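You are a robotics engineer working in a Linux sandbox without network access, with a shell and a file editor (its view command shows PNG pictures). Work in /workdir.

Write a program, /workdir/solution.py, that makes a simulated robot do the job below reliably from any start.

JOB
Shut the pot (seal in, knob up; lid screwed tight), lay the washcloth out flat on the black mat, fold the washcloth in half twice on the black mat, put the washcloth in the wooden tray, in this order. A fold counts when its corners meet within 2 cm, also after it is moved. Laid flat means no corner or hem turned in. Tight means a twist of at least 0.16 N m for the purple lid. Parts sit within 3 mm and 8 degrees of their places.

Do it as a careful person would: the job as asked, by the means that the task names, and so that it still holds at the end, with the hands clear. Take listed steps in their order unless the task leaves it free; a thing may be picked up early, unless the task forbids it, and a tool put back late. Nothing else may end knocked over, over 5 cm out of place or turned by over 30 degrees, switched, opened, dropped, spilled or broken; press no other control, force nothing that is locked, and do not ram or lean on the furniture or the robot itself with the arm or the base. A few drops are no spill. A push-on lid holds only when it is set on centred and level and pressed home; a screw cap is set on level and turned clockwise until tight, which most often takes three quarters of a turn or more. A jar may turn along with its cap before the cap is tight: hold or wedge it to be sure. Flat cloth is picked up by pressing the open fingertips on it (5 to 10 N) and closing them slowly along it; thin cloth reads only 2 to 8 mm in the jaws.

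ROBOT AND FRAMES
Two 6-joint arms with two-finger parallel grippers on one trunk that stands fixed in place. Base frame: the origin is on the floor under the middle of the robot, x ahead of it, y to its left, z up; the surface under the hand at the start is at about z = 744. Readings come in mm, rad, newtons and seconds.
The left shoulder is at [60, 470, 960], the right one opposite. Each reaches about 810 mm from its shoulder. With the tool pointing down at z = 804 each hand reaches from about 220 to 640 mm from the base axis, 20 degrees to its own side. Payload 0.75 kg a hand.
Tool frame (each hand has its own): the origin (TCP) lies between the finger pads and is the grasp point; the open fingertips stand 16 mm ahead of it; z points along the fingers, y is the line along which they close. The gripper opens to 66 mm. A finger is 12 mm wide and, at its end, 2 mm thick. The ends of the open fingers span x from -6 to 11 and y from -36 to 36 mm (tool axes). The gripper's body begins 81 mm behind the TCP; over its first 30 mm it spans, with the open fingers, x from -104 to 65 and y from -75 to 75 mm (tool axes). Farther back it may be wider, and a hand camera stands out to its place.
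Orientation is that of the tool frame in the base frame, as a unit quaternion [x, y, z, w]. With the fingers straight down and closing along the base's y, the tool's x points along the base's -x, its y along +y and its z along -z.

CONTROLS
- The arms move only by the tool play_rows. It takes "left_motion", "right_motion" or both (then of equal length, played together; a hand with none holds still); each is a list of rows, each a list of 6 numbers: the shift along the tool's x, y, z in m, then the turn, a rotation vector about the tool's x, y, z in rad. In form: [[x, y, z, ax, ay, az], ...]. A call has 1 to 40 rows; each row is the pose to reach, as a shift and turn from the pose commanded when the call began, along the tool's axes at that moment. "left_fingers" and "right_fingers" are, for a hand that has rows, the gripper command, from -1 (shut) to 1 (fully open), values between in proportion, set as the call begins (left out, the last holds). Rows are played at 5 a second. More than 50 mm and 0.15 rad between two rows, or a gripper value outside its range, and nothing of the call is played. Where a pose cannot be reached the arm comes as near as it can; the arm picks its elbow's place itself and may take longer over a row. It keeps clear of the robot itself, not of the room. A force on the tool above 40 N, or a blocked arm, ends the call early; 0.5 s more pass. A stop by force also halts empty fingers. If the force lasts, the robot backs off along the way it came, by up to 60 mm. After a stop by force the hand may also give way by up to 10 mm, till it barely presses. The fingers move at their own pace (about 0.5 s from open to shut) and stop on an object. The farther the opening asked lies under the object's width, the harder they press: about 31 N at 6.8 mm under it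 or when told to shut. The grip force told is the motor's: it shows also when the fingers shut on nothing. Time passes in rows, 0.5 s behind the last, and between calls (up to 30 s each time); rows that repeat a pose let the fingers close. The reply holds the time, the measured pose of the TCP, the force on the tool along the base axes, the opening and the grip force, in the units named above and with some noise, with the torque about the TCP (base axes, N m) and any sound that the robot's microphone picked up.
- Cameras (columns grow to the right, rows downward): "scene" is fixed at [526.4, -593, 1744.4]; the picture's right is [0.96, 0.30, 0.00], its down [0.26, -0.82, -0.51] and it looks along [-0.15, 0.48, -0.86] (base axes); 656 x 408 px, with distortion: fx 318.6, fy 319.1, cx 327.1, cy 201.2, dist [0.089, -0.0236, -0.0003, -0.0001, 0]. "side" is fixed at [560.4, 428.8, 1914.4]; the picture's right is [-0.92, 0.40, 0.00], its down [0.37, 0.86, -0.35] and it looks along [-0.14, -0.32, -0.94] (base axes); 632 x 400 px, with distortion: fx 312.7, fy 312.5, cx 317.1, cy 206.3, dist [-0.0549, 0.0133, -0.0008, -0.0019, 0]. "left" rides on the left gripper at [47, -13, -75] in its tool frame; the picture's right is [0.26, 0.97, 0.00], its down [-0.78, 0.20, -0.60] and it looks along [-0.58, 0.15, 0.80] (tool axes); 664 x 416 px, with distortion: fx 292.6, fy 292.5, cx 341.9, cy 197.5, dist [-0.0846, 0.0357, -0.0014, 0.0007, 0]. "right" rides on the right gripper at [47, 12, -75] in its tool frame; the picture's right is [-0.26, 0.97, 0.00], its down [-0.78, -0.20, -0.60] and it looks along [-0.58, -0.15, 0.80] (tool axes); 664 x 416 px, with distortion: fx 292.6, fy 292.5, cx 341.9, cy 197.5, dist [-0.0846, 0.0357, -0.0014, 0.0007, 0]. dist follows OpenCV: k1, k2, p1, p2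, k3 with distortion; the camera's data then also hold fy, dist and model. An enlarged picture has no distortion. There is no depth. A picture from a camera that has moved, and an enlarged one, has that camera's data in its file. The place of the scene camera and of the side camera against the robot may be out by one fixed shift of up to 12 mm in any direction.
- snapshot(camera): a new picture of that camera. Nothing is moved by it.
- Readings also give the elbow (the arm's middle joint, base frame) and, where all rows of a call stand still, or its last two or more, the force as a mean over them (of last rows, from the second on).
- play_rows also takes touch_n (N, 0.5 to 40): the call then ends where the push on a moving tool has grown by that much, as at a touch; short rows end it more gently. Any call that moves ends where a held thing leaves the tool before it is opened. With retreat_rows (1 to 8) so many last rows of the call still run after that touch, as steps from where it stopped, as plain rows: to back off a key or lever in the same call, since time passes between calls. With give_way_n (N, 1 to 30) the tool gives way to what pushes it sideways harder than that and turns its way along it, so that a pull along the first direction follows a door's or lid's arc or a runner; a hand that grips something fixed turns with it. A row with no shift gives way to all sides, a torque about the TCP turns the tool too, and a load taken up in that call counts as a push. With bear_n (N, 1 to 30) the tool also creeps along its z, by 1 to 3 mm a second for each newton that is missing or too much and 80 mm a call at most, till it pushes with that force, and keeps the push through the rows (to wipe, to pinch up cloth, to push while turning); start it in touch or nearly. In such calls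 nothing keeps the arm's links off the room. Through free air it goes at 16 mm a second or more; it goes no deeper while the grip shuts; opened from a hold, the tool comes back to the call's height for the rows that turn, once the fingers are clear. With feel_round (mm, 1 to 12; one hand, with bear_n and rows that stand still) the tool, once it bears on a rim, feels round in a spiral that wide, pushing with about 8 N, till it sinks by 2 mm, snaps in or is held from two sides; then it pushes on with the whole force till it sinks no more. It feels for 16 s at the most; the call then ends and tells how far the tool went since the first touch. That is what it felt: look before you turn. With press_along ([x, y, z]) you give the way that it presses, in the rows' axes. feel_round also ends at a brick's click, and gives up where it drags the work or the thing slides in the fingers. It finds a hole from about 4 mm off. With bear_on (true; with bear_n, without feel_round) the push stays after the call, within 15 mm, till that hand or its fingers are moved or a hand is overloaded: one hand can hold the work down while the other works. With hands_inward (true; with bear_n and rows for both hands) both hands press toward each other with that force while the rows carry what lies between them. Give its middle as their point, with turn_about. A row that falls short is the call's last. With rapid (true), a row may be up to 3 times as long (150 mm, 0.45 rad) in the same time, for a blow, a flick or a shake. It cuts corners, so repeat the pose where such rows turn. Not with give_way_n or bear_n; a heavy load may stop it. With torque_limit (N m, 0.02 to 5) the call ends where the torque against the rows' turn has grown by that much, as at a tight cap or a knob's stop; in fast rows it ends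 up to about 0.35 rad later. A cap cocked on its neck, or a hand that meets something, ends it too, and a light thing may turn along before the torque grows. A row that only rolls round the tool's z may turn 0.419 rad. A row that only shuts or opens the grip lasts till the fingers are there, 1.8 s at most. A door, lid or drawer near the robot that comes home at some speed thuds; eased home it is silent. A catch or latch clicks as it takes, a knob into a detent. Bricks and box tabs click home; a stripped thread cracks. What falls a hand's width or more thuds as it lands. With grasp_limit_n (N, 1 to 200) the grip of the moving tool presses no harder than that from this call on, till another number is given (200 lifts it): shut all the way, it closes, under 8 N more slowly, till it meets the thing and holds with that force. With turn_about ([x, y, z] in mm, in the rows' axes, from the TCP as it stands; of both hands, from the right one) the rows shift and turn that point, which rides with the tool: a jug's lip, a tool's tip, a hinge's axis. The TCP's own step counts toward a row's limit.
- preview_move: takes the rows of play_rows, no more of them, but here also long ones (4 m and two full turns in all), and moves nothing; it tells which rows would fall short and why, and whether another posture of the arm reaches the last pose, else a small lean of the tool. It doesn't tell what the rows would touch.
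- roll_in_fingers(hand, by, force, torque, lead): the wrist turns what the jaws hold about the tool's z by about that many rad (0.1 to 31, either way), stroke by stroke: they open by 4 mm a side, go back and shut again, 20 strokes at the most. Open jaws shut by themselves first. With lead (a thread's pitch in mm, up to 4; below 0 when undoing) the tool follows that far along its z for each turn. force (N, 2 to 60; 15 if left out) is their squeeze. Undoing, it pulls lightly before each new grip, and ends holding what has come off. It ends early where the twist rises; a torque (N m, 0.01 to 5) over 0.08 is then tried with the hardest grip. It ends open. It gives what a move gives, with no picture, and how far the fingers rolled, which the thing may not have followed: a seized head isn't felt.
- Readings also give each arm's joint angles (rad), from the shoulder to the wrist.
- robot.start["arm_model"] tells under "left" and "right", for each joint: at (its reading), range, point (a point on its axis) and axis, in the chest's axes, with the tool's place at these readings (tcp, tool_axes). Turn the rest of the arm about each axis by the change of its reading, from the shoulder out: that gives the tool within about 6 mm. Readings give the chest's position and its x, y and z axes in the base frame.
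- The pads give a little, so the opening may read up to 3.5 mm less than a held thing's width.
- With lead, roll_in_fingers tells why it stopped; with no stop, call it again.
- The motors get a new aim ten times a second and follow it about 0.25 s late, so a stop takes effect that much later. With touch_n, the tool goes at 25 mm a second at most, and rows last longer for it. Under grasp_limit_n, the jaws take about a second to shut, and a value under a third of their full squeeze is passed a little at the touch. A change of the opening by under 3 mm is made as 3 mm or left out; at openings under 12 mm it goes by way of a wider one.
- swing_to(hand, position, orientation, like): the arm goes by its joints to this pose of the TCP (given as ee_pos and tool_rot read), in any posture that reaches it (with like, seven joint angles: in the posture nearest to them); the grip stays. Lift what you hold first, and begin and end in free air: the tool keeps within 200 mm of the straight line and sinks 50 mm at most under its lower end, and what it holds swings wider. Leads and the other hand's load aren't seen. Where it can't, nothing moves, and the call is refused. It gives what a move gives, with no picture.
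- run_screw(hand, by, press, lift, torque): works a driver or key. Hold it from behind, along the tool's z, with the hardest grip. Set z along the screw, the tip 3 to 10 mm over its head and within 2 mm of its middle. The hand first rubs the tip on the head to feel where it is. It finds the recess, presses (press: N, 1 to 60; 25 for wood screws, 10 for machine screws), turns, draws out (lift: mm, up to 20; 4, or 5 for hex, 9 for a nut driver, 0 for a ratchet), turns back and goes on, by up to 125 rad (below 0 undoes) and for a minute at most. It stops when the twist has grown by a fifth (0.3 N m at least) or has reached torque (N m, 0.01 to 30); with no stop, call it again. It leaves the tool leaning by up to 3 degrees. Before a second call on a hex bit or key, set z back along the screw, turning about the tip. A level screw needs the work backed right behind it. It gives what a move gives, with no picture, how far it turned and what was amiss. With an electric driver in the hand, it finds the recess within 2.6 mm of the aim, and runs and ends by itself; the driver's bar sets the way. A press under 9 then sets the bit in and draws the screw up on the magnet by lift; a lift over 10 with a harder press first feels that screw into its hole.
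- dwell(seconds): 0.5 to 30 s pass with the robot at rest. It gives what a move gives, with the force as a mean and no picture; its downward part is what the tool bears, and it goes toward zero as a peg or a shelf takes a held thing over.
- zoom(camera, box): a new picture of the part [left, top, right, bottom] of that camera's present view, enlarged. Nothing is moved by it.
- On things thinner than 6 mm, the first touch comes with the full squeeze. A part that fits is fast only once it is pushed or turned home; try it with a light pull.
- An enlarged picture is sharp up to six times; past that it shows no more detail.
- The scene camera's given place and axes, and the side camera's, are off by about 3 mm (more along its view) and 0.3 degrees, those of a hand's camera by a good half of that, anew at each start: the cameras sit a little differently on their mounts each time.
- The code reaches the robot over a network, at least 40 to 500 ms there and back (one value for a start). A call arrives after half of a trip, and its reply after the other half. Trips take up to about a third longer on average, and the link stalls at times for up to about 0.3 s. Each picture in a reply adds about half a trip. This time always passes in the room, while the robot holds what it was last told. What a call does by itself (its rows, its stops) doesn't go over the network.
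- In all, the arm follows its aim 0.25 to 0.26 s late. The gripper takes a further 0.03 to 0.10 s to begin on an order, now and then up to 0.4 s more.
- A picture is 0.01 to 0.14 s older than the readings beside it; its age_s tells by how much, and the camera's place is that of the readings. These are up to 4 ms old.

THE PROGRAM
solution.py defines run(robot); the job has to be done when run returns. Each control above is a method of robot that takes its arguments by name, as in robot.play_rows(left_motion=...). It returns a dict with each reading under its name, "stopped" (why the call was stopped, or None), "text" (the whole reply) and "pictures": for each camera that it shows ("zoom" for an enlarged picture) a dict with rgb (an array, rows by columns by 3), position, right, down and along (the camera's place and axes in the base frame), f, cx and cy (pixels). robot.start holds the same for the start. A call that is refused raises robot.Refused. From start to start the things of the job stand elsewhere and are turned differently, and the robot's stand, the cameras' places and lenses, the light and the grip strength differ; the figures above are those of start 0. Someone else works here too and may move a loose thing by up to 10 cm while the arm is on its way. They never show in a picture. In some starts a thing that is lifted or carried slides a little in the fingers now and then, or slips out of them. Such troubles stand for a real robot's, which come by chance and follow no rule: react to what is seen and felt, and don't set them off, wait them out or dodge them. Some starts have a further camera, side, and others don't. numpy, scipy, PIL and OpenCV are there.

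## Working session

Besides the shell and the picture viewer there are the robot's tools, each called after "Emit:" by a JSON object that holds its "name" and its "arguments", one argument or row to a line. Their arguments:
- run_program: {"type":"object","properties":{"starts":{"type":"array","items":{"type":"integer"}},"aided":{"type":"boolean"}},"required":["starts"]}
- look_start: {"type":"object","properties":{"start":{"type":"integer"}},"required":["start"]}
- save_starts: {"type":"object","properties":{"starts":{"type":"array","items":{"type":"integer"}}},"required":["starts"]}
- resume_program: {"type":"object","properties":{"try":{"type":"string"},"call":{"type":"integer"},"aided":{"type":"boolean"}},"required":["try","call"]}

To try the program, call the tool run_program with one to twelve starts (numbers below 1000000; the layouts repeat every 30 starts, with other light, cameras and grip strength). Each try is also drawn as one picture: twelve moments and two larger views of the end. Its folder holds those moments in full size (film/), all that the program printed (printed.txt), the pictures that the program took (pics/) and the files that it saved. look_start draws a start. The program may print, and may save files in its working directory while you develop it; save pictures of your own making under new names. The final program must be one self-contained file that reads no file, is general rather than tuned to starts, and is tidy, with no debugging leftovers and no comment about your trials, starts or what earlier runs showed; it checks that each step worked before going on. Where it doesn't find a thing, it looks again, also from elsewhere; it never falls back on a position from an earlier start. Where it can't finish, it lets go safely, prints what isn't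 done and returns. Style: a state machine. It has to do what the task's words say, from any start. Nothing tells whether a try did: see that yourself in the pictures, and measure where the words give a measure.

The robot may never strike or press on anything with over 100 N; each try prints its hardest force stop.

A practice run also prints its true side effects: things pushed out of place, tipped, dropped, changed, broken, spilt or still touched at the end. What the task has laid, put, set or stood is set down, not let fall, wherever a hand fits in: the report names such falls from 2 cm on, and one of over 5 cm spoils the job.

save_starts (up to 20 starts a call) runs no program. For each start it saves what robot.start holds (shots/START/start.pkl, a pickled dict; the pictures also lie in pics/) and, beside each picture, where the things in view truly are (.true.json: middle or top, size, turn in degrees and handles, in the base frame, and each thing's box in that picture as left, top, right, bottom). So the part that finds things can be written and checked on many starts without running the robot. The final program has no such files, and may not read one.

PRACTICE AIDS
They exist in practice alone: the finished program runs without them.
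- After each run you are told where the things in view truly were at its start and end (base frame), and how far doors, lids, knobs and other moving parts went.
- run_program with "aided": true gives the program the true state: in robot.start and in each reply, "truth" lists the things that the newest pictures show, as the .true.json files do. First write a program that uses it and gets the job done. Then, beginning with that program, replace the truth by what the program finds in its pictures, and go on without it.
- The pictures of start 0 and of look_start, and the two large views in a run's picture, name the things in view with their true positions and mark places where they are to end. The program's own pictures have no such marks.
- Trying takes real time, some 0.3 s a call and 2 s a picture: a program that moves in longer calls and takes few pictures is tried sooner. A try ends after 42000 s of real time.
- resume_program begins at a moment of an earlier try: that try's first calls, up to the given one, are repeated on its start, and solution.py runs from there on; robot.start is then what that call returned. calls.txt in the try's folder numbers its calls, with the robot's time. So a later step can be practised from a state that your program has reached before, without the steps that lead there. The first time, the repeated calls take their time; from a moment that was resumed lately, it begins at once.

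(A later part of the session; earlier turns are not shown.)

```bash
cd /workdir && cat src/30_arm.py && cat src/90_main.py
```

```text
class Arm:
    """One arm: its geometry, its calibration and the play that friction gives its joints."""

    PLAY = np.array([1.2, 10.5, 6.5, 0.8, 3.2, 2.4]) / 1000
    STIFFNESS = np.array([72, 265, 227, 47, 78, 12]) * 1000.0
    # Joint offsets, sag, shoulder shift, link lengths, and the camera mount's turn and shift.
    SPREAD = np.r_[0.02, 0.015, 0.015, 0.06, 0.06, 0.08, [0.008] * 3, 10, 10, 5, 2.5, 2.5, [0.005] * 3, [1.5] * 3]
    STRETCH = 575.0
    BODY = np.array([[x, y, z] for x, y in ((-104, -35), (-104, 35), (65, -40), (65, 40), (0, -75), (0, 75))
                     for z in (-81, -140)], float)

    def __init__(self, name, start):
        model = start["arm_model"][name]
        points = np.array(model["point"], float)
        self.name = name
        self.side = 1.0 if name == LEFT else -1.0
        self.shoulder = np.array(start["chest position"]) + points[1]
        self.upper, self.fore = length(points[3] - points[1]), length(points[5] - points[3])
        self.hand = length(model["tcp"] - points[5])
        self.calibration = np.zeros(len(self.SPREAD))
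        self.lag = np.zeros(6)
        self.strain = np.zeros(6)
        self.fingers = None
        self.walls = np.full(2, np.inf)
        self.read(start)
        self.mount = self.reading.inverse() @ Picture(start["pictures"][name]).pose

    def read(self, reply):
        rotation = Rotation.from_quat(reply[self.name + "_tool_rot"]).as_matrix()
        self.reading = Pose(reply[self.name + "_ee_pos"], rotation)
        self.opening = reply[self.name + "_opening"]
        self.force = np.array(reply.get(self.name + "_mean force", reply[self.name + "_force"]))
        self.moment = np.array(reply[self.name + "_moment"])

    @property
    def pose(self):
        return self.true_pose(self.reading)

    def wrist(self, pose):
        return pose.p - self.hand * pose.R[:, 2]

    def joints(self, pose):
        """The six joint axes, and a point on each, with the tool at this pose."""
        wrist = self.wrist(pose)
        span = wrist - self.shoulder
        pitch = unit([-span[1], span[0], 0.0])
        distance = min(length(span), self.upper + self.fore - 1)
        bend = np.arccos((self.upper ** 2 + distance ** 2 - self.fore ** 2) / (2 * self.upper * distance))
        elbow = self.shoulder + self.upper * turn(-bend * pitch) @ unit(span)
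        forearm = unit(wrist - elbow)
        axes = np.array([UP, pitch, pitch, forearm, unit(np.cross(forearm, pose.R[:, 2])), pose.R[:, 2]])
        return axes, np.array([self.shoulder, self.shoulder, elbow, wrist, wrist, wrist])

    def jacobian(self, pose):
        axes, points = self.joints(pose)
        return np.hstack([axes, np.cross(axes, pose.p - points)]).T

    def true_pose(self, reading, calibration=None, joints=None):
        x = self.calibration if calibration is None else calibration
        axes, points = joints or self.joints(reading)
        load = (points[3] + reading.p) / 2
        levers = (np.cross(load - points, -UP) * axes).sum(axis=1) / 400
        angles = x[:6] + np.array([0, x[6], x[7], x[8], x[8], 0]) * levers
        p, R = reading.p, reading.R
        for axis, point, angle in zip(axes[::-1], points[::-1], angles[::-1]):
            joint = turn(axis * angle)
            p, R = point + joint @ (p - point), joint @ R
        return Pose(p + x[9:12] + x[12] * unit(points[2] - points[1]) + x[13] * axes[3], R)

    def reading_for(self, pose, rounds=3):
        reading = pose
        for _ in range(rounds):
            reading = reading @ self.true_pose(reading).inverse() @ pose
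        return reading

    def true_mount(self, calibration=None):
        x = self.calibration if calibration is None else calibration
        return self.mount.twisted(x[14:20])

    def place_picture(self, picture):
        """Gives a picture from this hand its calibrated pose."""
        if not hasattr(picture, "reading"):
            picture.reading = picture.pose @ self.mount.inverse()
        picture.tool = self.true_pose(picture.reading)
        picture.pose = picture.tool @ self.true_mount()

    def calibrate(self, pictures, mat, reaches):
        """Fits the calibration to the mat's edges; returns how many edge points agree."""
        joints = [self.joints(picture.reading) for picture in pictures]
        for reach in reaches:
            matches = [mat.match_edge(picture, reach) for picture in pictures]

            def misses(x):
                mount = self.true_mount(x)
                return np.concatenate([match.misses(self.true_pose(match.picture.reading, x, j) @ mount)
                                       for match, j in zip(matches, joints)])

            self.calibration = robust_fit(misses, self.SPREAD, self.calibration, max(1.5, reach / 8), rounds=3)
            for picture in pictures:
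                self.place_picture(picture)
        errors = np.abs(misses(self.calibration))
        log("calibrate", self.name, len(errors), (errors < 1.5).sum(), np.median(errors).round(2), np.degrees(self.calibration[:9]), self.calibration[9:14], np.degrees(self.calibration[14:17]), self.calibration[17:])  # DEV
        return int((errors < 1.5).sum())

    def reaches(self, pose, stretch=STRETCH):
        body = pose.p + self.BODY @ pose.R.T
        if (length(self.wrist(pose) - self.shoulder) > stretch + 40
                or (body[:, :2] > self.walls - 8).any() or body[:, 2].min() < MAT_Z + 15):
            return False
        reading = self.reading_for(pose, 1)
        axes, points = self.joints(reading)
        span = points[3] - self.shoulder
        roll = np.arccos(np.clip(axes[4] @ reading.R[:, 1], -1, 1))
        bend = np.arccos(axes[3] @ axes[5])
        return (length(span) < stretch and length(span[:2]) > 120
                and points[2, 2] - self.shoulder[2] > 0.185 * self.upper
                and 0.3 < bend < 2.05 and roll < 2.8 and axes[4] @ axes[1] > 0.3)

    def balls(self):
        """Centres and radii of balls that fill the arm as it stands."""
        pose = self.pose
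        points = self.joints(pose)[1]
        chain = [(points[1], 70), (points[2], 65), (points[3], 60), (pose.p - 120 * pose.R[:, 2], 105),
                 (pose.p - 45 * pose.R[:, 2], 55), (pose.tip, 8 + self.opening / 2)]
        return [(a + (b - a) * t, r + (s - r) * t)
                for (a, r), (b, s) in zip(chain, chain[1:]) for t in np.linspace(0, 1, 8)]

    def azimuth(self, point):
        return bearing(np.asarray(point)[:2] - self.shoulder[:2])

    def roll(self, pose):
        """The hand's yaw, were it not leaning, from the arm's own heading."""
        upright = turn(tilt_of(pose.R) * unit(np.cross(pose.R[:, 2], -UP))) @ pose.R
        return wrap(bearing(-upright[:, 0]) - self.azimuth(pose.p))

    def pushing(self, pose, force):
        """The pose to aim at for the soft joints to push with this force at the fingertips of pose."""
        jacobian = self.jacobian(pose)
        torques = jacobian.T @ np.r_[np.cross(pose.tip - pose.p, force), force]
        return pose.twisted(jacobian @ (torques / self.STIFFNESS))

    @property
    def aim(self):
        """Where the hand would be if it touched nothing."""
        return self.true_pose(self.reading.twisted(self.strain))

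    @property
    def command(self):
        """What the motors were last told, as a reading."""
        free = self.reading.twisted(self.strain)
        return free.twisted(self.jacobian(free) @ self.lag)

    def rows(self, poses):
        """Rows that lead through these poses, with each joint's play taken up, and the play that is left."""
        previous, command = self.reading.twisted(self.strain), self.command
        lag, rows = self.lag, [np.zeros(6)]
        for pose in poses:
            reading = self.reading_for(pose)
            jacobian = self.jacobian(reading)
            change = np.linalg.lstsq(jacobian, previous.twist_to(reading), rcond=None)[0]
            lag = np.clip(lag + change * self.PLAY / 0.0006, -self.PLAY, self.PLAY)
            row = command.inverse() @ reading.twisted(jacobian @ lag)
            spin = rotation_vector(row.R)
            spin += 2 * np.pi * unit(spin) * np.round((rows[-1][3:] - spin) @ unit(spin) / (2 * np.pi))
            step = np.r_[row.p / 1000, spin] - rows[-1]
            rows.append(rows[-1] + step / max(1, length(step[:3]) / 0.049, length(step[3:]) / 0.147))
            previous = reading
        return np.round(rows[1:], 5).tolist(), lag


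class Rig:
    """The robot: calibrated moves and pictures."""

    def __init__(self, robot):
        self.robot = robot
        self.left, self.right = Arm(LEFT, robot.start), Arm(RIGHT, robot.start)
        self.arms = (self.left, self.right)
        self.first = {name: Picture(data) for name, data in robot.start["pictures"].items()}
        self.fixed = {name: picture.pose for name, picture in self.first.items() if name not in (LEFT, RIGHT)}
        self.reply = robot.start

    def other(self, arm):
        return self.right if arm is self.left else self.left

    def call(self, control, **arguments):
        try:
            self.reply = getattr(self.robot, control)(**arguments)
        except self.robot.Refused as refusal:
            raise Trouble(f"{control} was refused: {refusal}") from refusal
        note_reply(control, arguments, self.reply)  # DEV
        if LEFT + "_ee_pos" in self.reply:
            for arm in self.arms:
                arm.read(self.reply)
        return self.reply

    def play(self, paths, openings=None, touching=False, **options):
        """Plays a pose a row for each arm in paths; returns why it stopped early, if it did."""
        count = max(len(path) for path in paths.values())
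        for first in range(0, count, 40):
            arguments, lags, ends = dict(options), {}, {}
            for arm, path in paths.items():
                poses = (path + path[-1:] * (count - len(path)))[first:first + 40]
                arguments[arm.name + "_motion"], lags[arm] = arm.rows(poses)
                ends[arm] = arm.reading_for(poses[-1])
                if openings and arm in openings:
                    arguments[arm.name + "_fingers"] = float(np.clip(2 * openings[arm] / FULL_OPENING - 1, -1, 1))
            reply = self.call("play_rows", **arguments)
            stopped = reply["stopped"] or next((key for key in reply if "out of reach" in key), None)
            for arm in paths:
                note_lag(arm, lags[arm], ends[arm], paths[arm], touching or stopped)  # DEV
                if not stopped:
                    arm.lag, arm.strain = lags[arm], touching * arm.reading.twist_to(ends[arm])
                elif "row's line" in stopped:
                    arm.lag = lags[arm]
                else:
                    arm.lag, arm.strain = np.zeros(6), np.zeros(6)
            if stopped:
                return stopped
        return None

    def move(self, goals, speed=170.0, rest=0, **options):
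        """Leads each arm in straight legs through its goal or list of goals, all in step."""
        legs = {arm: [arm.aim] + (goal if isinstance(goal, list) else [goal]) for arm, goal in goals.items()}
        count = max(len(stops) for stops in legs.values())
        paths = {arm: [] for arm in goals}
        for k in range(1, count):
            starts = {arm: stops[min(k - 1, len(stops) - 1)] for arm, stops in legs.items()}
            twists = {arm: starts[arm].twist_to(stops[min(k, len(stops) - 1)]) for arm, stops in legs.items()}
            rows = max(max(length(t[3:]) / (speed / 5), length(t[:3]) / 0.12) for t in twists.values())
            rows = max(1, int(np.ceil(rows)))
            for arm in goals:
                paths[arm] += [starts[arm].twisted(twists[arm] * i / rows) for i in range(1, rows + 1)]
        return self.play({arm: path + path[-1:] * rest for arm, path in paths.items()}, **options)

    def settle(self, arm, pose, tolerance=1.2, **options):
        """Moves the hand to pose and corrects what it falls short by."""
        for _ in range(3):
            stopped = self.move({arm: pose}, rest=2, **options)
            log("   settle", arm.pose.twist_to(pose)[3:], np.degrees(arm.pose.twist_to(pose)[:3]))  # DEV
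            if stopped or length(arm.pose.p - pose.p) < tolerance:
                break
        return stopped

    def press(self, arm, pose, force):
        """Presses down on what the hand meets at pose, till about that force is read."""
        asked = 0.4 * force
        for _ in range(6):
            stopped = self.move({arm: arm.pushing(pose, -asked * UP)}, speed=40, rest=2, touching=True)
            log("   press", asked, arm.force, pose.twist_to(arm.pose)[3:])  # DEV
            if stopped or force - arm.force[2] < 2.0:
                break
            asked += 0.55 * (force - arm.force[2])
        return stopped

    def ease(self, arms):
        """Takes the push off without moving the hands."""
        motions = {}
        for arm in arms:
            row = arm.command.inverse() @ arm.reading
            whole = np.r_[row.p / 1000, rotation_vector(row.R)]
            motions[arm.name + "_motion"] = [(whole * share).tolist() for share in (0.25, 0.5, 0.75, 1.0)]
            arm.lag, arm.strain = np.zeros(6), np.zeros(6)
        self.call("play_rows", **motions)

    def shut(self, arms, force=200, rows=3):
        """Shuts the fingers where they stand."""
        aims = {arm: arm.reading.twisted(arm.strain) for arm in arms}
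        self.still(arms, rows, {arm: 0 for arm in arms}, grasp_limit_n=force)
        for arm in arms:
            arm.strain = arm.reading.twist_to(aims[arm])

    def still(self, arms, rows=1, openings=None, **options):
        """Rows that stand still, to work the fingers or to bear on something."""
        for arm in arms:
            options[arm.name + "_motion"] = [[0.0] * 6] * rows
            if openings and arm in openings:
                options[arm.name + "_fingers"] = float(np.clip(2 * openings[arm] / FULL_OPENING - 1, -1, 1))
        return self.call("play_rows", **options)["stopped"]

    def look(self, camera, box=None):
        """A picture, enlarged if a box is given, with its calibrated pose."""
        if box is None:
            data = self.call("snapshot", camera=camera)["pictures"][camera]
        else:
            data = self.call("zoom", camera=camera, box=[int(round(v)) for v in box])["pictures"]["zoom"]
        picture = Picture(data, self.first[camera].table_colour)
        if camera in self.fixed:
            picture.pose = self.fixed[camera]
        else:
            getattr(self, camera).place_picture(picture)
        self.mark_hidden(camera, picture)
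        note_picture(camera, picture)  # DEV
        return picture

    def mark_hidden(self, camera, picture):
        """Marks the pixels in which the robot itself shows."""
        picture.hidden = np.zeros(picture.rgb.shape[:2], np.float32)
        for arm in self.arms:
            if arm.name != camera:
                for centre, radius in arm.balls():
                    depth = (centre - picture.pose.p) @ picture.pose.R[:, 2]
                    if depth > radius:
                        pixel = picture.project(centre).astype(int).tolist()
                        cv2.circle(picture.hidden, pixel, int(picture.focal[0] * radius / depth), 1.0, -1)
            elif arm.fingers is not None and arm.opening > FULL_OPENING / 2:
                pixels = np.indices(picture.size).T
                whole = self.first[camera].project(picture.pose.p + picture.rays(pixels), picture.pose)
                picture.hidden = np.fmax(picture.hidden, picture.sample(whole, arm.fingers))

    def look_at(self, camera, points):
        """The part of a camera's view that holds these points, enlarged."""
        first = self.first[camera]
        if camera in self.fixed:
            pose = self.fixed[camera]
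        else:
            pose = getattr(self, camera).pose @ getattr(self, camera).true_mount()
        pixels = np.clip(first.project(points, pose), 0, first.size)
        low, high = pixels.min(axis=0), pixels.max(axis=0)
        if (high - low).min() < 12:
            return self.look(camera)
        return self.look(camera, np.r_[low, high])


class Job:
    """The state machine. Each state does one step, checks it and returns the next state."""

    STEPS = ("shut the pot", "lay the washcloth flat", "fold the washcloth twice", "put the washcloth in the tray")
    # For each state: how often it may be entered, and the state to go on with after trouble in it.
    STATES = {
        "survey": (3, "survey"),
        "look_into_pot": (10, "look_into_pot"),
        "insert_seal": (5, "look_into_pot"),
        "press_seal": (4, "look_into_pot"),
        "set_lid_on": (5, "set_lid_on"),
        "turn_lid": (10, "turn_lid"),
        "find_cloth": (20, "find_cloth"),
        "judge_cloth": (60, "find_cloth"),
        "groom": (20, "find_cloth"),
        "trail": (16, "find_cloth"),
        "stretch": (12, "find_cloth"),
        "lay": (12, "find_cloth"),
        "fold_once": (6, "find_cloth"),
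        "fold_twice": (5, "find_cloth"),
        "stow": (4, "find_cloth"),
    }

    def __init__(self, robot):
        self.rig = Rig(robot)
        self.pot = self.cloth = None
        self.entered = dict.fromkeys(self.STATES, 0)
        self.steps_done = 0
        self.seal_is_out = True
        self.lid_turned = 0.0
        self.mends = self.grooms = 0

    def run(self, state="survey"):
        while state is not None and self.entered[state] < self.STATES[state][0]:
            enter_state(self, state)  # DEV
            self.entered[state] += 1
            try:
                state = getattr(self, state)()
            except Trouble as trouble:
                print(f"{state}: {trouble}")
                note_trouble(self, state, trouble)  # DEV
                self.let_go()
                state = self.STATES[state][1]
        self.let_go()
        park(self.rig)
        left = self.STEPS[self.steps_done:]
        print("Not done: " + "; ".join(left) if left else "Done.")

    def let_go(self):
        """Sets down what the hands hold."""
        try:
            if self.cloth is not None:
                self.cloth.hands.set_down(self.cloth.mat)
            elif self.pot is not None:
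                self.pot.put_back()
        except Trouble as trouble:
            print(f"letting go: {trouble}")

    def survey(self):
        rig = self.rig
        mat = find_mat(rig.first["scene"])
        if mat is None:
            park(rig)
            mat = find_mat(rig.look("scene"))
        if mat is None:
            raise Trouble("the mat was not found")
        note_mat(rig, mat)  # DEV
        if not calibrate_arms(rig, mat):
            raise Trouble("the hands' cameras do not agree on the mat")
        park(rig)
        walls = table_ends([rig.first["scene"], rig.look("scene")], mat) + [5, 22]
        log("walls", walls - mat.centre)  # DEV
        for arm in rig.arms:
            arm.walls = walls
        self.pot = PotWork(rig, mat)
        if PARAMS.get("skip_pot"): return skip_pot(self)  # DEV
        return "look_into_pot"

    def look_into_pot(self):
        empty = self.pot.find_open_pot()
        self.pot.make_room()
        return "insert_seal" if empty or self.seal_is_out else "press_seal"

    def insert_seal(self):
        self.seal_is_out = False
        self.pot.insert_seal()
        return "look_into_pot"

    def press_seal(self):
        """A knob that feels only a little too high is pressed once more and then taken to be home."""
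        rise = self.pot.press_seal()
        self.seal_is_out = rise < -4.0
        if self.seal_is_out or rise > (3.2 if self.entered["press_seal"] == 1 else 5.0):
            raise Trouble("the seal is not home")
        return "set_lid_on"

    def set_lid_on(self):
        self.pot.pot = self.pot.hover(POT, self.pot.pot)
        self.pot.set_lid_on()
        return "turn_lid"

    def turn_lid(self):
        turned, resisted = self.pot.turn_lid()
        self.lid_turned += turned
        if not resisted or self.lid_turned < 1.5 * np.pi:
            return "turn_lid"
        self.steps_done = 1
        self.cloth = ClothWork(self.rig, self.pot.mat, self.pot.hover(CAPPED_POT, self.pot.pot))
        return "find_cloth"

    def find_cloth(self):
        self.steps_done = 1
        self.cloth.look()
        return "judge_cloth"

    def judge_cloth(self):
        """Picks the least that will get the cloth flat: stroking it, laying it again by a hem, or starting afresh."""
        cloth = self.cloth
        if cloth.lies_flat(groomed=self.grooms > 0):
            self.steps_done = 2
            return "fold_once"
        if cloth.lies_spread and self.grooms < 2:
            return "groom"
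        self.mends += 1
        if self.mends <= 2 and cloth.sheet.share > 0.45 and cloth.take_hem(likeliest=self.mends == 1):
            return "lay"
        return "trail"

    def groom(self):
        self.grooms += 1
        self.cloth.groom()
        return "judge_cloth"

    def trail(self):
        self.mends = 0
        self.cloth.pick_up()
        if self.cloth.trail():
            return "stretch"
        self.let_go()
        return "find_cloth"

    def stretch(self):
        self.cloth.stretch()
        self.cloth.take_neighbour()
        return "lay"

    def lay(self):
        self.grooms = 0
        self.cloth.lay()
        return "judge_cloth"

    def fold_once(self):
        self.mends = 0
        self.cloth.fold_once()
        return "fold_twice"

    def fold_twice(self):
        self.cloth.fold_twice()
        self.steps_done = 3
        return "stow"

    def stow(self):
        self.cloth.stow()
        self.cloth.check_stowed()
        self.steps_done = 4
        return None


def run(robot):
    return dev_run(robot)  # DEV
    Job(robot).run()
```

```bash
cd /workdir && cat src/75_cloth.py
```

```text
class ClothWork:
    """Spreads, folds and stows the cloth."""

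    LEFTWARDS = np.pi / 2
    NEARER, RIGHTWARDS = np.array([-1.0, 0.0]), np.array([0.0, -1.0])
    # The upper half is laid a little beyond the lower: that lifts the fold, so that a finger gets under it.
    OVERLAP = np.array([9.0, -1.0])

    def __init__(self, rig, mat, pot):
        self.rig, self.mat, self.pot = rig, mat, pot
        self.hands = Hands(rig)
        self.left, self.right = self.hands.both
        self.lead, self.helper = self.hands.both
        self.view = self.sheet = self.hem = self.tail = self.tail_place = self.tray = None
        self.hanging, self.misses = 0.0, 0
        self.tried = []

    def see(self, cameras, centre, half, z=CLOTH_Z):
        """The cloth round centre, as these cameras show it from where they are."""
        plan = Plan(centre, half, 1.0 if np.max(half) < 160 else 1.5)
        box = at_height(plan.xy[::10, ::10].reshape(-1, 2), z)
        view = ClothView(plan, [self.rig.look_at(camera, box) for camera in cameras], z)
        log_cloth(self.rig)  # DEV
        return view

    def watch(self, hands, centre, half, z=CLOTH_Z):
        """The cloth round centre, seen from above by these hands and by the scene camera."""
        arms = [hand.arm for hand in hands]
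        self.rig.move({arm: [lifted(arm, 860), halfway(arm, lifted(arm, 860), watch_pose(arm, centre)),
                             watch_pose(arm, centre)] for arm in arms},
                      speed=200, rest=2, openings={arm: FULL_OPENING for arm in arms})
        view = self.see([arm.name for arm in arms] + ["scene"], centre, half, z)
        if not view.found:
            raise Trouble("the cloth is not where it was")
        return view

    def locate(self):
        """Where the cloth lies, roughly."""
        park(self.rig)
        scene = self.rig.look("scene")
        self.mat = find_mat(scene) or self.mat
        plan = Plan(self.mat.place([30, 0]), [280, 620], 3)
        view = ClothView(plan, [scene])
        for arm, side in ((self.rig.left, 380), (self.rig.right, -380), (self.rig.left, 0)):
            if not view.found:
                self.rig.move({arm: watch_pose(arm, self.mat.place([0, side]))}, speed=200, rest=2)
                view = ClothView(plan, [self.rig.look(arm.name)])
        if not view.found:
            raise Trouble("the cloth was not found")
        return view.middle

    def look(self, centre=None, half=260):
        centre = self.locate() if centre is None else centre
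        hands = [hand for hand in self.hands.both if hand.arm.side * centre[1] > -200]
        self.view = self.watch(hands, centre, half)
        self.sheet = Sheet(self.view)

    def floor(self, spot):
        """The height of what the cloth lies on at this spot, over the mat's."""
        if self.tray is not None and (np.abs(self.tray.local(spot.place)) < TRAY_HALF).all():
            return TRAY_FLOOR_Z - MAT_Z
        on_mat = any(self.mat.holds(spot.place + depth * spot.inward, -3) for depth in (-8, Hand.SCOOP_DEPTH))
        return 0.0 if on_mat else TABLE_Z - MAT_Z

    def look_closely(self, spots, plan, z=CLOTH_Z):
        """Brings each hand over its spot, as plan(hand, spot) tells; returns the spots as they show from there."""
        self.hands.hover({hand: plan(hand, spot) for hand, spot in spots.items()})
        seen = {}
        for hand, spot in spots.items():
            view = self.see([hand.arm.name], spot.place + 20 * spot.inward, 80, z)
            seen[hand] = spot.seen_in(view) if view.found else None
            if seen[hand] is None:
                raise Trouble("from close by the cloth does not look as it did")
            log("  close look", hand.arm.name, spot.place, seen[hand].place - spot.place, "err", corner_error(self.rig, seen[hand].place))  # DEV
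        return seen

    def take(self, spots, plan, z=CLOTH_Z):
        """Pinches each hand's spot as plan(hand, spot) tells, after a close look; returns the spots as seen then."""
        spots, empty = dict(spots), list(spots)
        for self.misses in range(3):
            spots.update(self.look_closely({hand: spots[hand] for hand in empty}, plan, z))
            self.hands.pinch({hand: plan(hand, spots[hand]) for hand in empty})
            empty = [hand for hand in empty if not hand.holds]
            if not empty:
                self.misses = 0
                return spots
            self.hands.release(empty)
        self.misses = 0
        raise Trouble("the fingers closed on nothing")

    def take_tip(self, hand, corner, way):
        """Scoops a corner by as little as will hold, since a deep scoop may double its tip over."""
        def plan(hand, corner):
            depth = Hand.FULL_DEPTH if self.misses else Hand.TIP_DEPTH
            return hand.plan_scoop(corner.tip, self.floor(corner), (way,), depth)

        return self.take({hand: corner}, plan)[hand]

    def edges(self):
        """Places to pick the cloth up by. Best is a hem beside a corner: it then hangs with one corner lowest."""
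        view, choices = self.view, []
        for corner in view.true_corners:
            for way, run in zip((1, -1), corner.hems):
                if run >= 54:
                    distance = min(run - 12, 78)
                    choices.append((400 + 50 * corner.score + distance, Edge(corner.view, corner.index + way * distance // 2)))
        for index in range(0, len(view.outline), 8):
            beside = view.along(index, np.arange(-24, 25, 4))
            if view.clear[index] and all(length(corner.place - beside[6]) > 50 for corner in view.corners):
                choices.append((length(beside[6] - view.middle) - 12 * fit_line(beside)[2], Edge(view, index)))
        return [edge for _, edge in sorted(choices, key=lambda choice: -choice[0])
                if length(edge.place - self.pot[:2]) > 75 and all(length(edge.place - p) > 25 for p in self.tried[-3:])]

    def pick_up(self):
        """Takes the cloth by an edge, with the hand that leans least for it, and lifts it clear."""
        def plan(hand, edge):
            return hand.plan_scoop(edge, self.floor(edge), depth=Hand.FULL_DEPTH)

        for edge in self.edges():
            pinches = {hand: plan(hand, edge) for hand in self.hands.both}
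            leans = {hand: length(pinch.stance[4:]) for hand, pinch in pinches.items() if pinch is not None}
            if leans:
                break
        else:
            raise Trouble("the cloth is out of reach")
        self.tried.append(edge.place)
        self.lead, self.helper = self.hands.both[::1 if min(leans, key=leans.get) is self.left else -1]
        park(self.rig, [self.helper.arm])
        self.take({self.lead: edge}, plan)
        self.hands.carry([self.hands.raised([self.lead], 60),
                          {self.lead: stance(self.view.middle, 400, self.lead.stance[3])}], 180)

    def trail(self):
        """Lets the cloth hang and drags it over the mat, so that its lowest corner trails flat before the other hand.

        Returns whether it hung long enough to be stretched between that corner and the hand."""
        hand, eye, side = self.lead, self.helper.arm, self.lead.arm.side
        x, y = self.mat.centre
        place = np.array([x - 110, y / 2 + side * 60])
        self.hands.carry([{hand: stance(place, 450, hand.arm.azimuth(place))}], 180)
        self.rig.move({eye: aim_pose(eye, eye.shoulder + [230, side * 40, -10], hand.place - 260 * UP)}, speed=200, rest=2)
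        self.hanging = hanging = hanging_length(self.rig.look(eye.name), hand.place)
        log("HANG", hand.arm.name, self.hanging, hang_truth(self.rig, hand.place))  # DEV
        if hanging < 120:
            raise Trouble("the cloth does not hang from the hand")
        park(self.rig, [eye])
        self.tail_place = np.array([np.clip(x - 140, 350, 420), np.clip(-side * 60, y - 110, y + 110)])
        way = heading(side * np.arcsin(min((170 + side * (y - self.tail_place[1])) / 360, 0.7)))

        def dragged(distance, z):
            return {hand: stance(self.tail_place + distance * way, z, hand.stance[3])}

        self.hands.carry([dragged(-130, hanging + 30)], 180, rest=3)
        self.hands.carry([dragged(10, hanging - 45), dragged(hanging - 50, 90), dragged(hanging - 10, 20)])
        return hanging > 285

    def stretch(self):
        """Takes the trailing corner too and drags the cloth sideways on, so that a neighbouring corner trails."""
        head, hands = self.lead.place[:2], self.hands
        view = self.watch([self.helper], 0.8 * self.tail_place + 0.2 * head, 190)
        ends = [corner for corner in view.true_corners + view.corners + [SheetCorner(view, unit(self.tail_place - head))]
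                if length(corner.place - head) > np.linalg.norm(view.outline - head, axis=1).max() - 20]
        if not ends:
            raise Trouble("no corner trails")
        self.tail = self.take_tip(self.helper, ends[0], self.lead.arm.side)
        span = self.left.stance[:2] - self.right.stance[:2]
        width, turned = max(length(span), self.hanging - 20), self.LEFTWARDS - bearing(span)
        yaws = {self.lead: self.lead.stance[3] + turned, self.helper: self.helper.stance[3]}
        x, y = np.clip(self.mat.centre[0] - 220, 265, 330), self.mat.centre[1] - 5

        def dragged(distance, z):
            return {hand: stance([x + distance, y + hand.arm.side * width / 2], z, yaw) for hand, yaw in yaws.items()}

        hands.carry([hands.raised(yaws, 180), dragged(0, 280)], rest=4)
        hands.carry([dragged(120, 185), dragged(300, 70), dragged(340, 20)])
        hands.release([self.lead])

    def take_neighbour(self):
        """Takes the corner that now trails; the stripes tell which hem joins it to the one that is held."""
        held, side = self.helper.place[:2], self.lead.arm.side
        view = self.watch([self.lead], held + [-170, side * 150], 200)
        corners = [corner for corner in view.true_corners + view.corners + [SheetCorner(view, self.NEARER)]
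                   if 190 < length(corner.place - held) < 310 and (corner.legs @ unit(held - corner.place)).max() > 0.75]
        if not corners:
            raise Trouble("no second corner trails")
        corner = min(corners, key=lambda corner: corner.place[0] - 60 * corner.score + 20 * isinstance(corner, SheetCorner))
        corner = self.take_tip(self.lead, corner, -side)
        leg = corner.leg_along(held - corner.place)
        tail_leg = self.tail.striped if leg == corner.striped else 1 - self.tail.striped
        self.hem = Hem({self.lead: corner, self.helper: self.tail},
                       {self.lead: corner.legs[leg], self.helper: self.tail.legs[tail_leg]})

    def take_hem(self, likeliest):
        """Takes the hem of a nearly open cloth that is likeliest to mend it, or else the opposite one.

        Returns False if none is within reach."""
        def way(hand, corner):
            return corner.leg_along(hand.arm.side * (b.place - a.place))

        def plan(hand, corner):
            spot = corner.beside(way(hand, corner))
            turn_of_hand = -np.sign(across(hand.arm.side * (b.place - a.place)) @ corner.inward)
            return hand.plan_scoop(spot, self.floor(spot), (turn_of_hand,), Hand.SCOOP_DEPTH + 3 * self.misses)

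        def cost(pair):
            a, b = pair
            return nearness * (a.place[0] + b.place[0]) + 0.02 * (b.place[1] - a.place[1]) + sum(c.score < 0.45 for c in pair) * 3

        sheet = self.sheet
        square = sheet.measures(CLOTH_SIDE, CLOTH_SIDE, 25, 20, 25)
        far_hem_fine = square and max(sheet.bluntness[sheet.far_left], sheet.bluntness[sheet.far_right]) < TURNED_TIP
        nearness = 0.02 if far_hem_fine == likeliest else -0.02
        corners = sheet.corners if square else self.view.true_corners
        pairs = [(a, b) for a in corners for b in corners
                 if 235 < length(a.place - b.place) < CLOTH_SIDE + 20 and a.place[1] > b.place[1] - 80]
        for a, b in sorted(pairs, key=cost):
            if plan(self.left, a) is not None and plan(self.right, b) is not None:
                taken = self.take({self.left: a, self.right: b}, plan)
                self.hem = Hem(taken, {hand: corner.legs[way(hand, corner)] for hand, corner in taken.items()})
                return True
        return False

    @property
    def flat_place(self):
        """Where the middle of the open cloth is to lie: on the mat, and within both hands' reach."""
        return np.maximum(self.mat.centre - 45, [470, 0])

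    def lay(self):
        """Lets the cloth hang by its hem and draws it flat over the mat, towards the robot."""
        hem, (x, y) = self.hem, self.flat_place
        near = x - CLOTH_SIDE / 2 + Hand.SCOOP_DEPTH
        far = min(near + 370, 735)

        def at(x, z, flips=Hem.HANGING):
            return hem.stances(np.array([x, y]), z, self.LEFTWARDS, flips)

        self.hands.carry([self.hands.raised(self.hands.both, 120), at(x, 310), at(far, 320)], rest=5)
        show_hands(self.rig, "hem", 200)  # DEV
        self.hands.carry([at(far - 10, 280), at(far - 80, 235), at(near + 50, 55, hem.trailing()),
                          at(near, 8, hem.trailing())], 130)
        self.hands.lay_corners(self.hands.both, self.NEARER, 5)
        self.look(self.flat_place, 210)

    def smooth(self, corner, other):
        """Strokes the hem out to this corner, while the second hand holds it down near the other one."""
        hand, holder = self.hands.both[::1 if corner.place[1] > other.place[1] else -1]
        outward = unit(corner.place - other.place)
        inward = across(outward) * np.sign(across(outward) @ corner.inward)
        self.hands.stroke({hand: hand.plan_stroke(corner.place + 8 * inward - 65 * outward, 1.5, 77 * outward, 3.0),
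                           holder: holder.plan_stroke(other.place + 25 * inward + 45 * outward, 1.5, -0.1 * outward, 9.0)})

    def groom(self):
        """Strokes a spread cloth flat: unrolls tips that are turned in, smooths the hems and draws out their slack."""
        sheet, hands = self.sheet, self.hands
        for corners in ((sheet.far_left, sheet.far_right), (sheet.near_left, sheet.near_right)):
            unrolled = {hand: hand.plan_stroke(corner.place + 17 * corner.inward, 3.0, 22 * corner.inward, 4.0)
                        for hand, corner in zip(hands.both, corners) if sheet.bluntness[corner] > TURNED_TIP}
            if unrolled:
                hands.stroke(unrolled)
            slack = CLOTH_SIDE - length(corners[0].place - corners[1].place)
            for corner, other in (corners, corners[::-1]):
                if sheet.bluntness[corner] > RAISED_TIP or slack > (6 if corner.place[0] < sheet.middle[0] else 16):
                    self.smooth(corner, other)
        tugs = {}
        for hand, near, far in ((self.left, sheet.near_left, sheet.far_left), (self.right, sheet.near_right, sheet.far_right)):
            slack, way = CLOTH_SIDE - length(near.place - far.place), unit(near.place - far.place)
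            if slack > 10:
                tugs[hand] = hand.plan_stroke(near.place + 16 * near.inward - 5 * way, 1.5, (slack + 4) * way, 3.0)
        if tugs:
            hands.stroke(tugs)
        self.look(self.flat_place, 210)

    @property
    def lies_spread(self):
        """Whether the cloth lies open on the mat, square to the robot and within both hands' reach."""
        return (self.sheet.measures(CLOTH_SIDE, CLOTH_SIDE, 36, 15, 20) and self.sheet.share > 0.9
                and abs(self.sheet.turn) < 0.3 and self.lies_on_mat and length(self.sheet.middle - self.flat_place) < 75)

    def lies_flat(self, groomed):
        """Whether no corner or hem is turned in. Tips that still stand up after grooming are creased, and stay so."""
        sheet = self.sheet
        share, slack, bluntness = (0.955, 18, TURNED_TIP) if groomed else (0.97, 11, RAISED_TIP)
        return (self.lies_spread and sheet.share > share and sheet.sides.min() > CLOTH_SIDE - slack
                and max(sheet.bluntness.values()) < bluntness)

    @property
    def lies_on_mat(self):
        return all(self.mat.holds(place, -3) for place in self.sheet.places)

    @property
    def lies_halved(self):
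        return self.sheet.measures(CLOTH_SIDE / 2, CLOTH_SIDE, 18, 10, 12) and abs(self.sheet.turn) < 0.3

    @property
    def lies_quartered(self):
        return self.sheet.measures(CLOTH_SIDE / 2, CLOTH_SIDE / 2, 18, 14, 14)

    def lay_fold(self, end, way):
        """Lifts the ridge that both hands hold, so that the halves hang together, and draws them along way to end."""
        hands, run = self.hands, 195
        span = self.left.stance[:2] - self.right.stance[:2]
        turned = wrap(bearing(way) - np.pi / 2 - bearing(span), np.pi)
        axis, first = heading(bearing(span) + turned), {hand: hand.stance for hand in hands.both}

        def at(back, z):
            return {hand: stance(end - back * way + hand.arm.side * length(span) / 2 * axis, z, start[3] + turned, start[4:])
                    for hand, start in first.items()}

        hands.carry([hands.raised(first, 60), hands.raised(first, 175), at(run, 175)], 120, rest=4)
        show_hands(self.rig, "hang", 130); rel(self.rig, "hang")  # DEV
        hands.carry([at(run - 10, 135), at(run - 60, 98), at(45, 42), at(0, 14)], 100, rest=2)
        hands.release(hands.both)

    def fold_once(self):
        """Pinches up the middle of both side hems and lays the fold towards the robot."""
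        sheet = self.sheet
        rel(self.rig, "flat")  # DEV
        spots = {self.left: Spot.between(sheet.far_left, sheet.near_left),
                 self.right: Spot.between(sheet.near_right, sheet.far_right)}
        self.take({hand: Spot(spot.place + 2.5 * self.NEARER, spot.inward) for hand, spot in spots.items()},
                  lambda hand, spot: hand.plan_ridge(spot, 12, 1.5, 1))
        end = np.array([max(self.mat.centre[0] - 185, 330), self.mat.centre[1] - 55])
        self.lay_fold(end, self.NEARER)
        self.look(end - 60 * self.NEARER, [140, 210])
        rel(self.rig, "fold1")  # DEV
        if not (self.lies_halved and self.lies_on_mat):
            raise Trouble("the first fold is not neat")

    def stagger(self):
        """Slides the strip's upper layer a little to the right: it will have the longer way round the second fold."""
        sheet, hand = self.sheet, self.right
        along = unit(sheet.far_right.place - sheet.far_left.place)
        place = sheet.far_left.place + 90 * along - 25 * across(along)
        self.hands.stroke({hand: hand.plan_stroke(place, 3.0, 11 * along, 3.0)})
        self.rig.move({hand.arm: hand.arm.pose.shifted(np.array([-60, -140, 40]))})
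        rel(self.rig, "staggered")  # DEV

    def take_end(self):
        """Takes the strip's left end by both corners; returns where its open corner lay."""
        far, near, z = self.left, self.right, CLOTH_Z + CLOTH_THICKNESS

        def plan(hand, corner):
            if hand is far:
                return hand.plan_scoop(corner.beside(corner.leg_along(self.NEARER)), 0.0, (1,))
            spot = corner.beside(corner.leg_along(self.RIGHTWARDS), 16 + 6 * self.misses)
            return hand.plan_scoop(spot, 0.0, (1,), 16 + 2 * self.misses, 1.3)

        open_corner = self.look_closely({far: self.sheet.far_left}, plan, z)[far].place
        self.rig.move({far.arm: within_reach(far.arm, far.arm.pose.shifted(np.array([35, 45, 20])))})
        closed_corner = self.take({near: self.sheet.near_left}, plan, z)[near].place
        span = open_corner - closed_corner
        self.hands.slip_under(far, near, Rectangle(closed_corner, bearing(span)), length(span))
        return Rectangle(open_corner, bearing(span))

    def fold_twice(self):
        """Lets the strip hang by its left end, trails its tail over the mat, and brings that end back on top of it.

        The strip is turned a little on the way, so that the new fold comes to face the tray."""
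        hands, far, near = self.hands, self.left, self.right
        rel(self.rig, "start")  # DEV
        self.stagger()
        start = self.take_end()
        rel(self.rig, "pinched")  # DEV
        first = {hand: hand.stance for hand in hands.both}

        def at(end, back, z, lean=0.45, out=0.0):
            """The held end, this far back from where end has its open corner."""
            rises = {far: 0.0, near: np.interp(z, [13, 60, 160], [5, 0, -12])}
            leans = {far: np.array([0.0, -lean]), near: np.array([0.3, 0.45])}
            return {hand: stance(end.place(start.local(held[:2]) + [out, -back]), z + rises[hand],
                                 held[3] + end.yaw - start.yaw, leans[hand] @ end.axes) for hand, held in first.items()}

        folded = Rectangle(np.maximum(self.mat.centre - 105, [400, -20]), 0.25)
        tail = Rectangle(folded.place([CLOTH_SIDE / 4, CLOTH_SIDE / 4]), folded.yaw)
        hands.carry([at(start, 30, 130), at(tail, -105, 305)], 130, rest=5)
        rel(self.rig, "hang"); show_hands(self.rig, "hang", 130)  # DEV
        hands.carry([at(tail, -95, 272), at(tail, -25, 228), at(tail, 150, 160)], 110, rest=2)
        hands.carry([at(tail, 130, 138), at(tail, 85, 108, out=10)], 100, rest=2)
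        rel(self.rig, "tail")  # DEV
        tail = self.find_tail(tail)
        hands.carry([at(tail, 75, 98, out=18)], 80, rest=2)
        dump('own', np.hstack([self.rig.look(n).rgb for n in (LEFT, RIGHT)]))  # DEV
        tail = self.find_tail(tail)
        tail = Rectangle(tail.place(self.OVERLAP), tail.yaw)
        hands.carry([at(tail, 45, 62), at(tail, 15, 28, 0.65), at(tail, 0, 13, 0.8)], 80, rest=2)
        rel(self.rig, "placed")  # DEV
        hands.release([near], 20)
        hands.slip_out(far, tail.axes[1])
        self.look(tail.place([-CLOTH_SIDE / 4, -CLOTH_SIDE / 4]), 150)
        rel(self.rig, "fold2"); corner_shots(self, (LEFT, RIGHT), CLOTH_Z + 4)  # DEV
        if PARAMS.get('lax'): log("  neat", self.lies_quartered, self.lies_on_mat); return  # DEV
        if not (self.lies_quartered and self.lies_on_mat):
            raise Trouble("the second fold is not neat")

    def find_tail(self, tail):
        """The open corner of the strip's tail, midway between the tips of its two layers.

        The left hand sees it from under the end that it holds."""
        view = self.see([LEFT], tail.place([-15, -15]), 110, CLOTH_Z + CLOTH_THICKNESS)
        corners = [corner for corner in view.corners
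                   if length(corner.place - tail.centre) < 75 and corner.inward @ unit(-tail.axes.sum(axis=0)) > 0.75]
        if not corners:
            log("TAIL not seen")  # DEV
            return tail
        rough = max(corners, key=lambda corner: corner.place @ tail.axes.sum(axis=0))
        hem, edge = (fit_line(view.along(rough.index, way * np.arange(18, reach, 2)))[1] for way, reach in ((1, 44), (-1, 70)))
        yaw = tail.yaw + np.clip(wrap(bearing(across(edge) - 0.5 * hem) - tail.yaw), -0.15, 0.15)
        near = view.along(rough.index, np.arange(-36, 37, 2))
        outer, inner = (near[np.argmax(near @ heading(yaw + slant))] for slant in (0.3, np.pi / 2 - 0.3))
        log("TAIL off plan", tail.local((outer + inner) / 2), "turn", np.degrees(wrap(np.array([bearing(across(edge)), bearing(-hem)]) - tail.yaw)), "notch", inner - outer, "at", (outer + inner) / 2)  # DEV
        return Rectangle((outer + inner) / 2, yaw)

    def find_tray(self):
        pictures = [self.rig.look("scene")]
        if self.right.pinch is None:
            arm = self.rig.right
            self.rig.move({arm: watch_pose(arm, self.mat.place([20, -380]))}, speed=200, rest=2)
            pictures.append(self.rig.look(arm.name))
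        return find_tray(pictures, self.mat)

    def stow(self):
        """Scoops the middle of the second fold and draws the cloth, low, over the rim and into the tray."""
        hand, hands, depth = self.right, self.hands, 17.0
        park(self.rig, [self.rig.left])
        self.tray = self.find_tray()
        if self.tray is None:
            raise Trouble("the tray was not found")
        spot = self.take({hand: Spot.between(self.sheet.near_right, self.sheet.far_right)},
                         lambda hand, spot: hand.plan_scoop(spot, 0.0, (-1,), depth, 3, margin=8), CLOTH_Z + 3)[hand]
        rel(self.rig, "clamped")  # DEV
        first = hand.stance
        hands.carry([{hand: first + np.r_[-distance * spot.inward, z, 0, 0, 0]} for distance, z in ((5, 15), (40, 36))], 80)
        tray = self.find_tray()
        if tray is not None and length(tray.centre - self.tray.centre) > 20:
            self.tray = tray
        end = self.tray.place([np.clip(self.tray.local(first[:2])[0], -45, 45), depth - CLOTH_SIDE / 4 - 4])

        def at(back, z):
            return {hand: stance(end + back * self.tray.axes[1], z, self.tray.yaw)}

        hands.carry([at(210, 45), at(110, 45), at(35, 35), at(0, 12)], 90, rest=2)
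        rel(self.rig, "in tray")  # DEV
        hands.release([hand], 24)

    def check_stowed(self):
        self.view = self.watch([self.right], self.tray.centre, 190, TRAY_FLOOR_Z + 4)
        self.sheet = Sheet(self.view)
        rel(self.rig, "stowed"); corner_shots(self, (RIGHT,), TRAY_FLOOR_Z + 6)  # DEV
        self.tray = self.find_tray() or self.tray
        if not (np.abs(self.tray.local(self.sheet.places)) < TRAY_HALF + 8).all():
            raise Trouble("the cloth does not lie within the tray")
        if not self.lies_quartered:
            raise Trouble("the folds have come apart")
```

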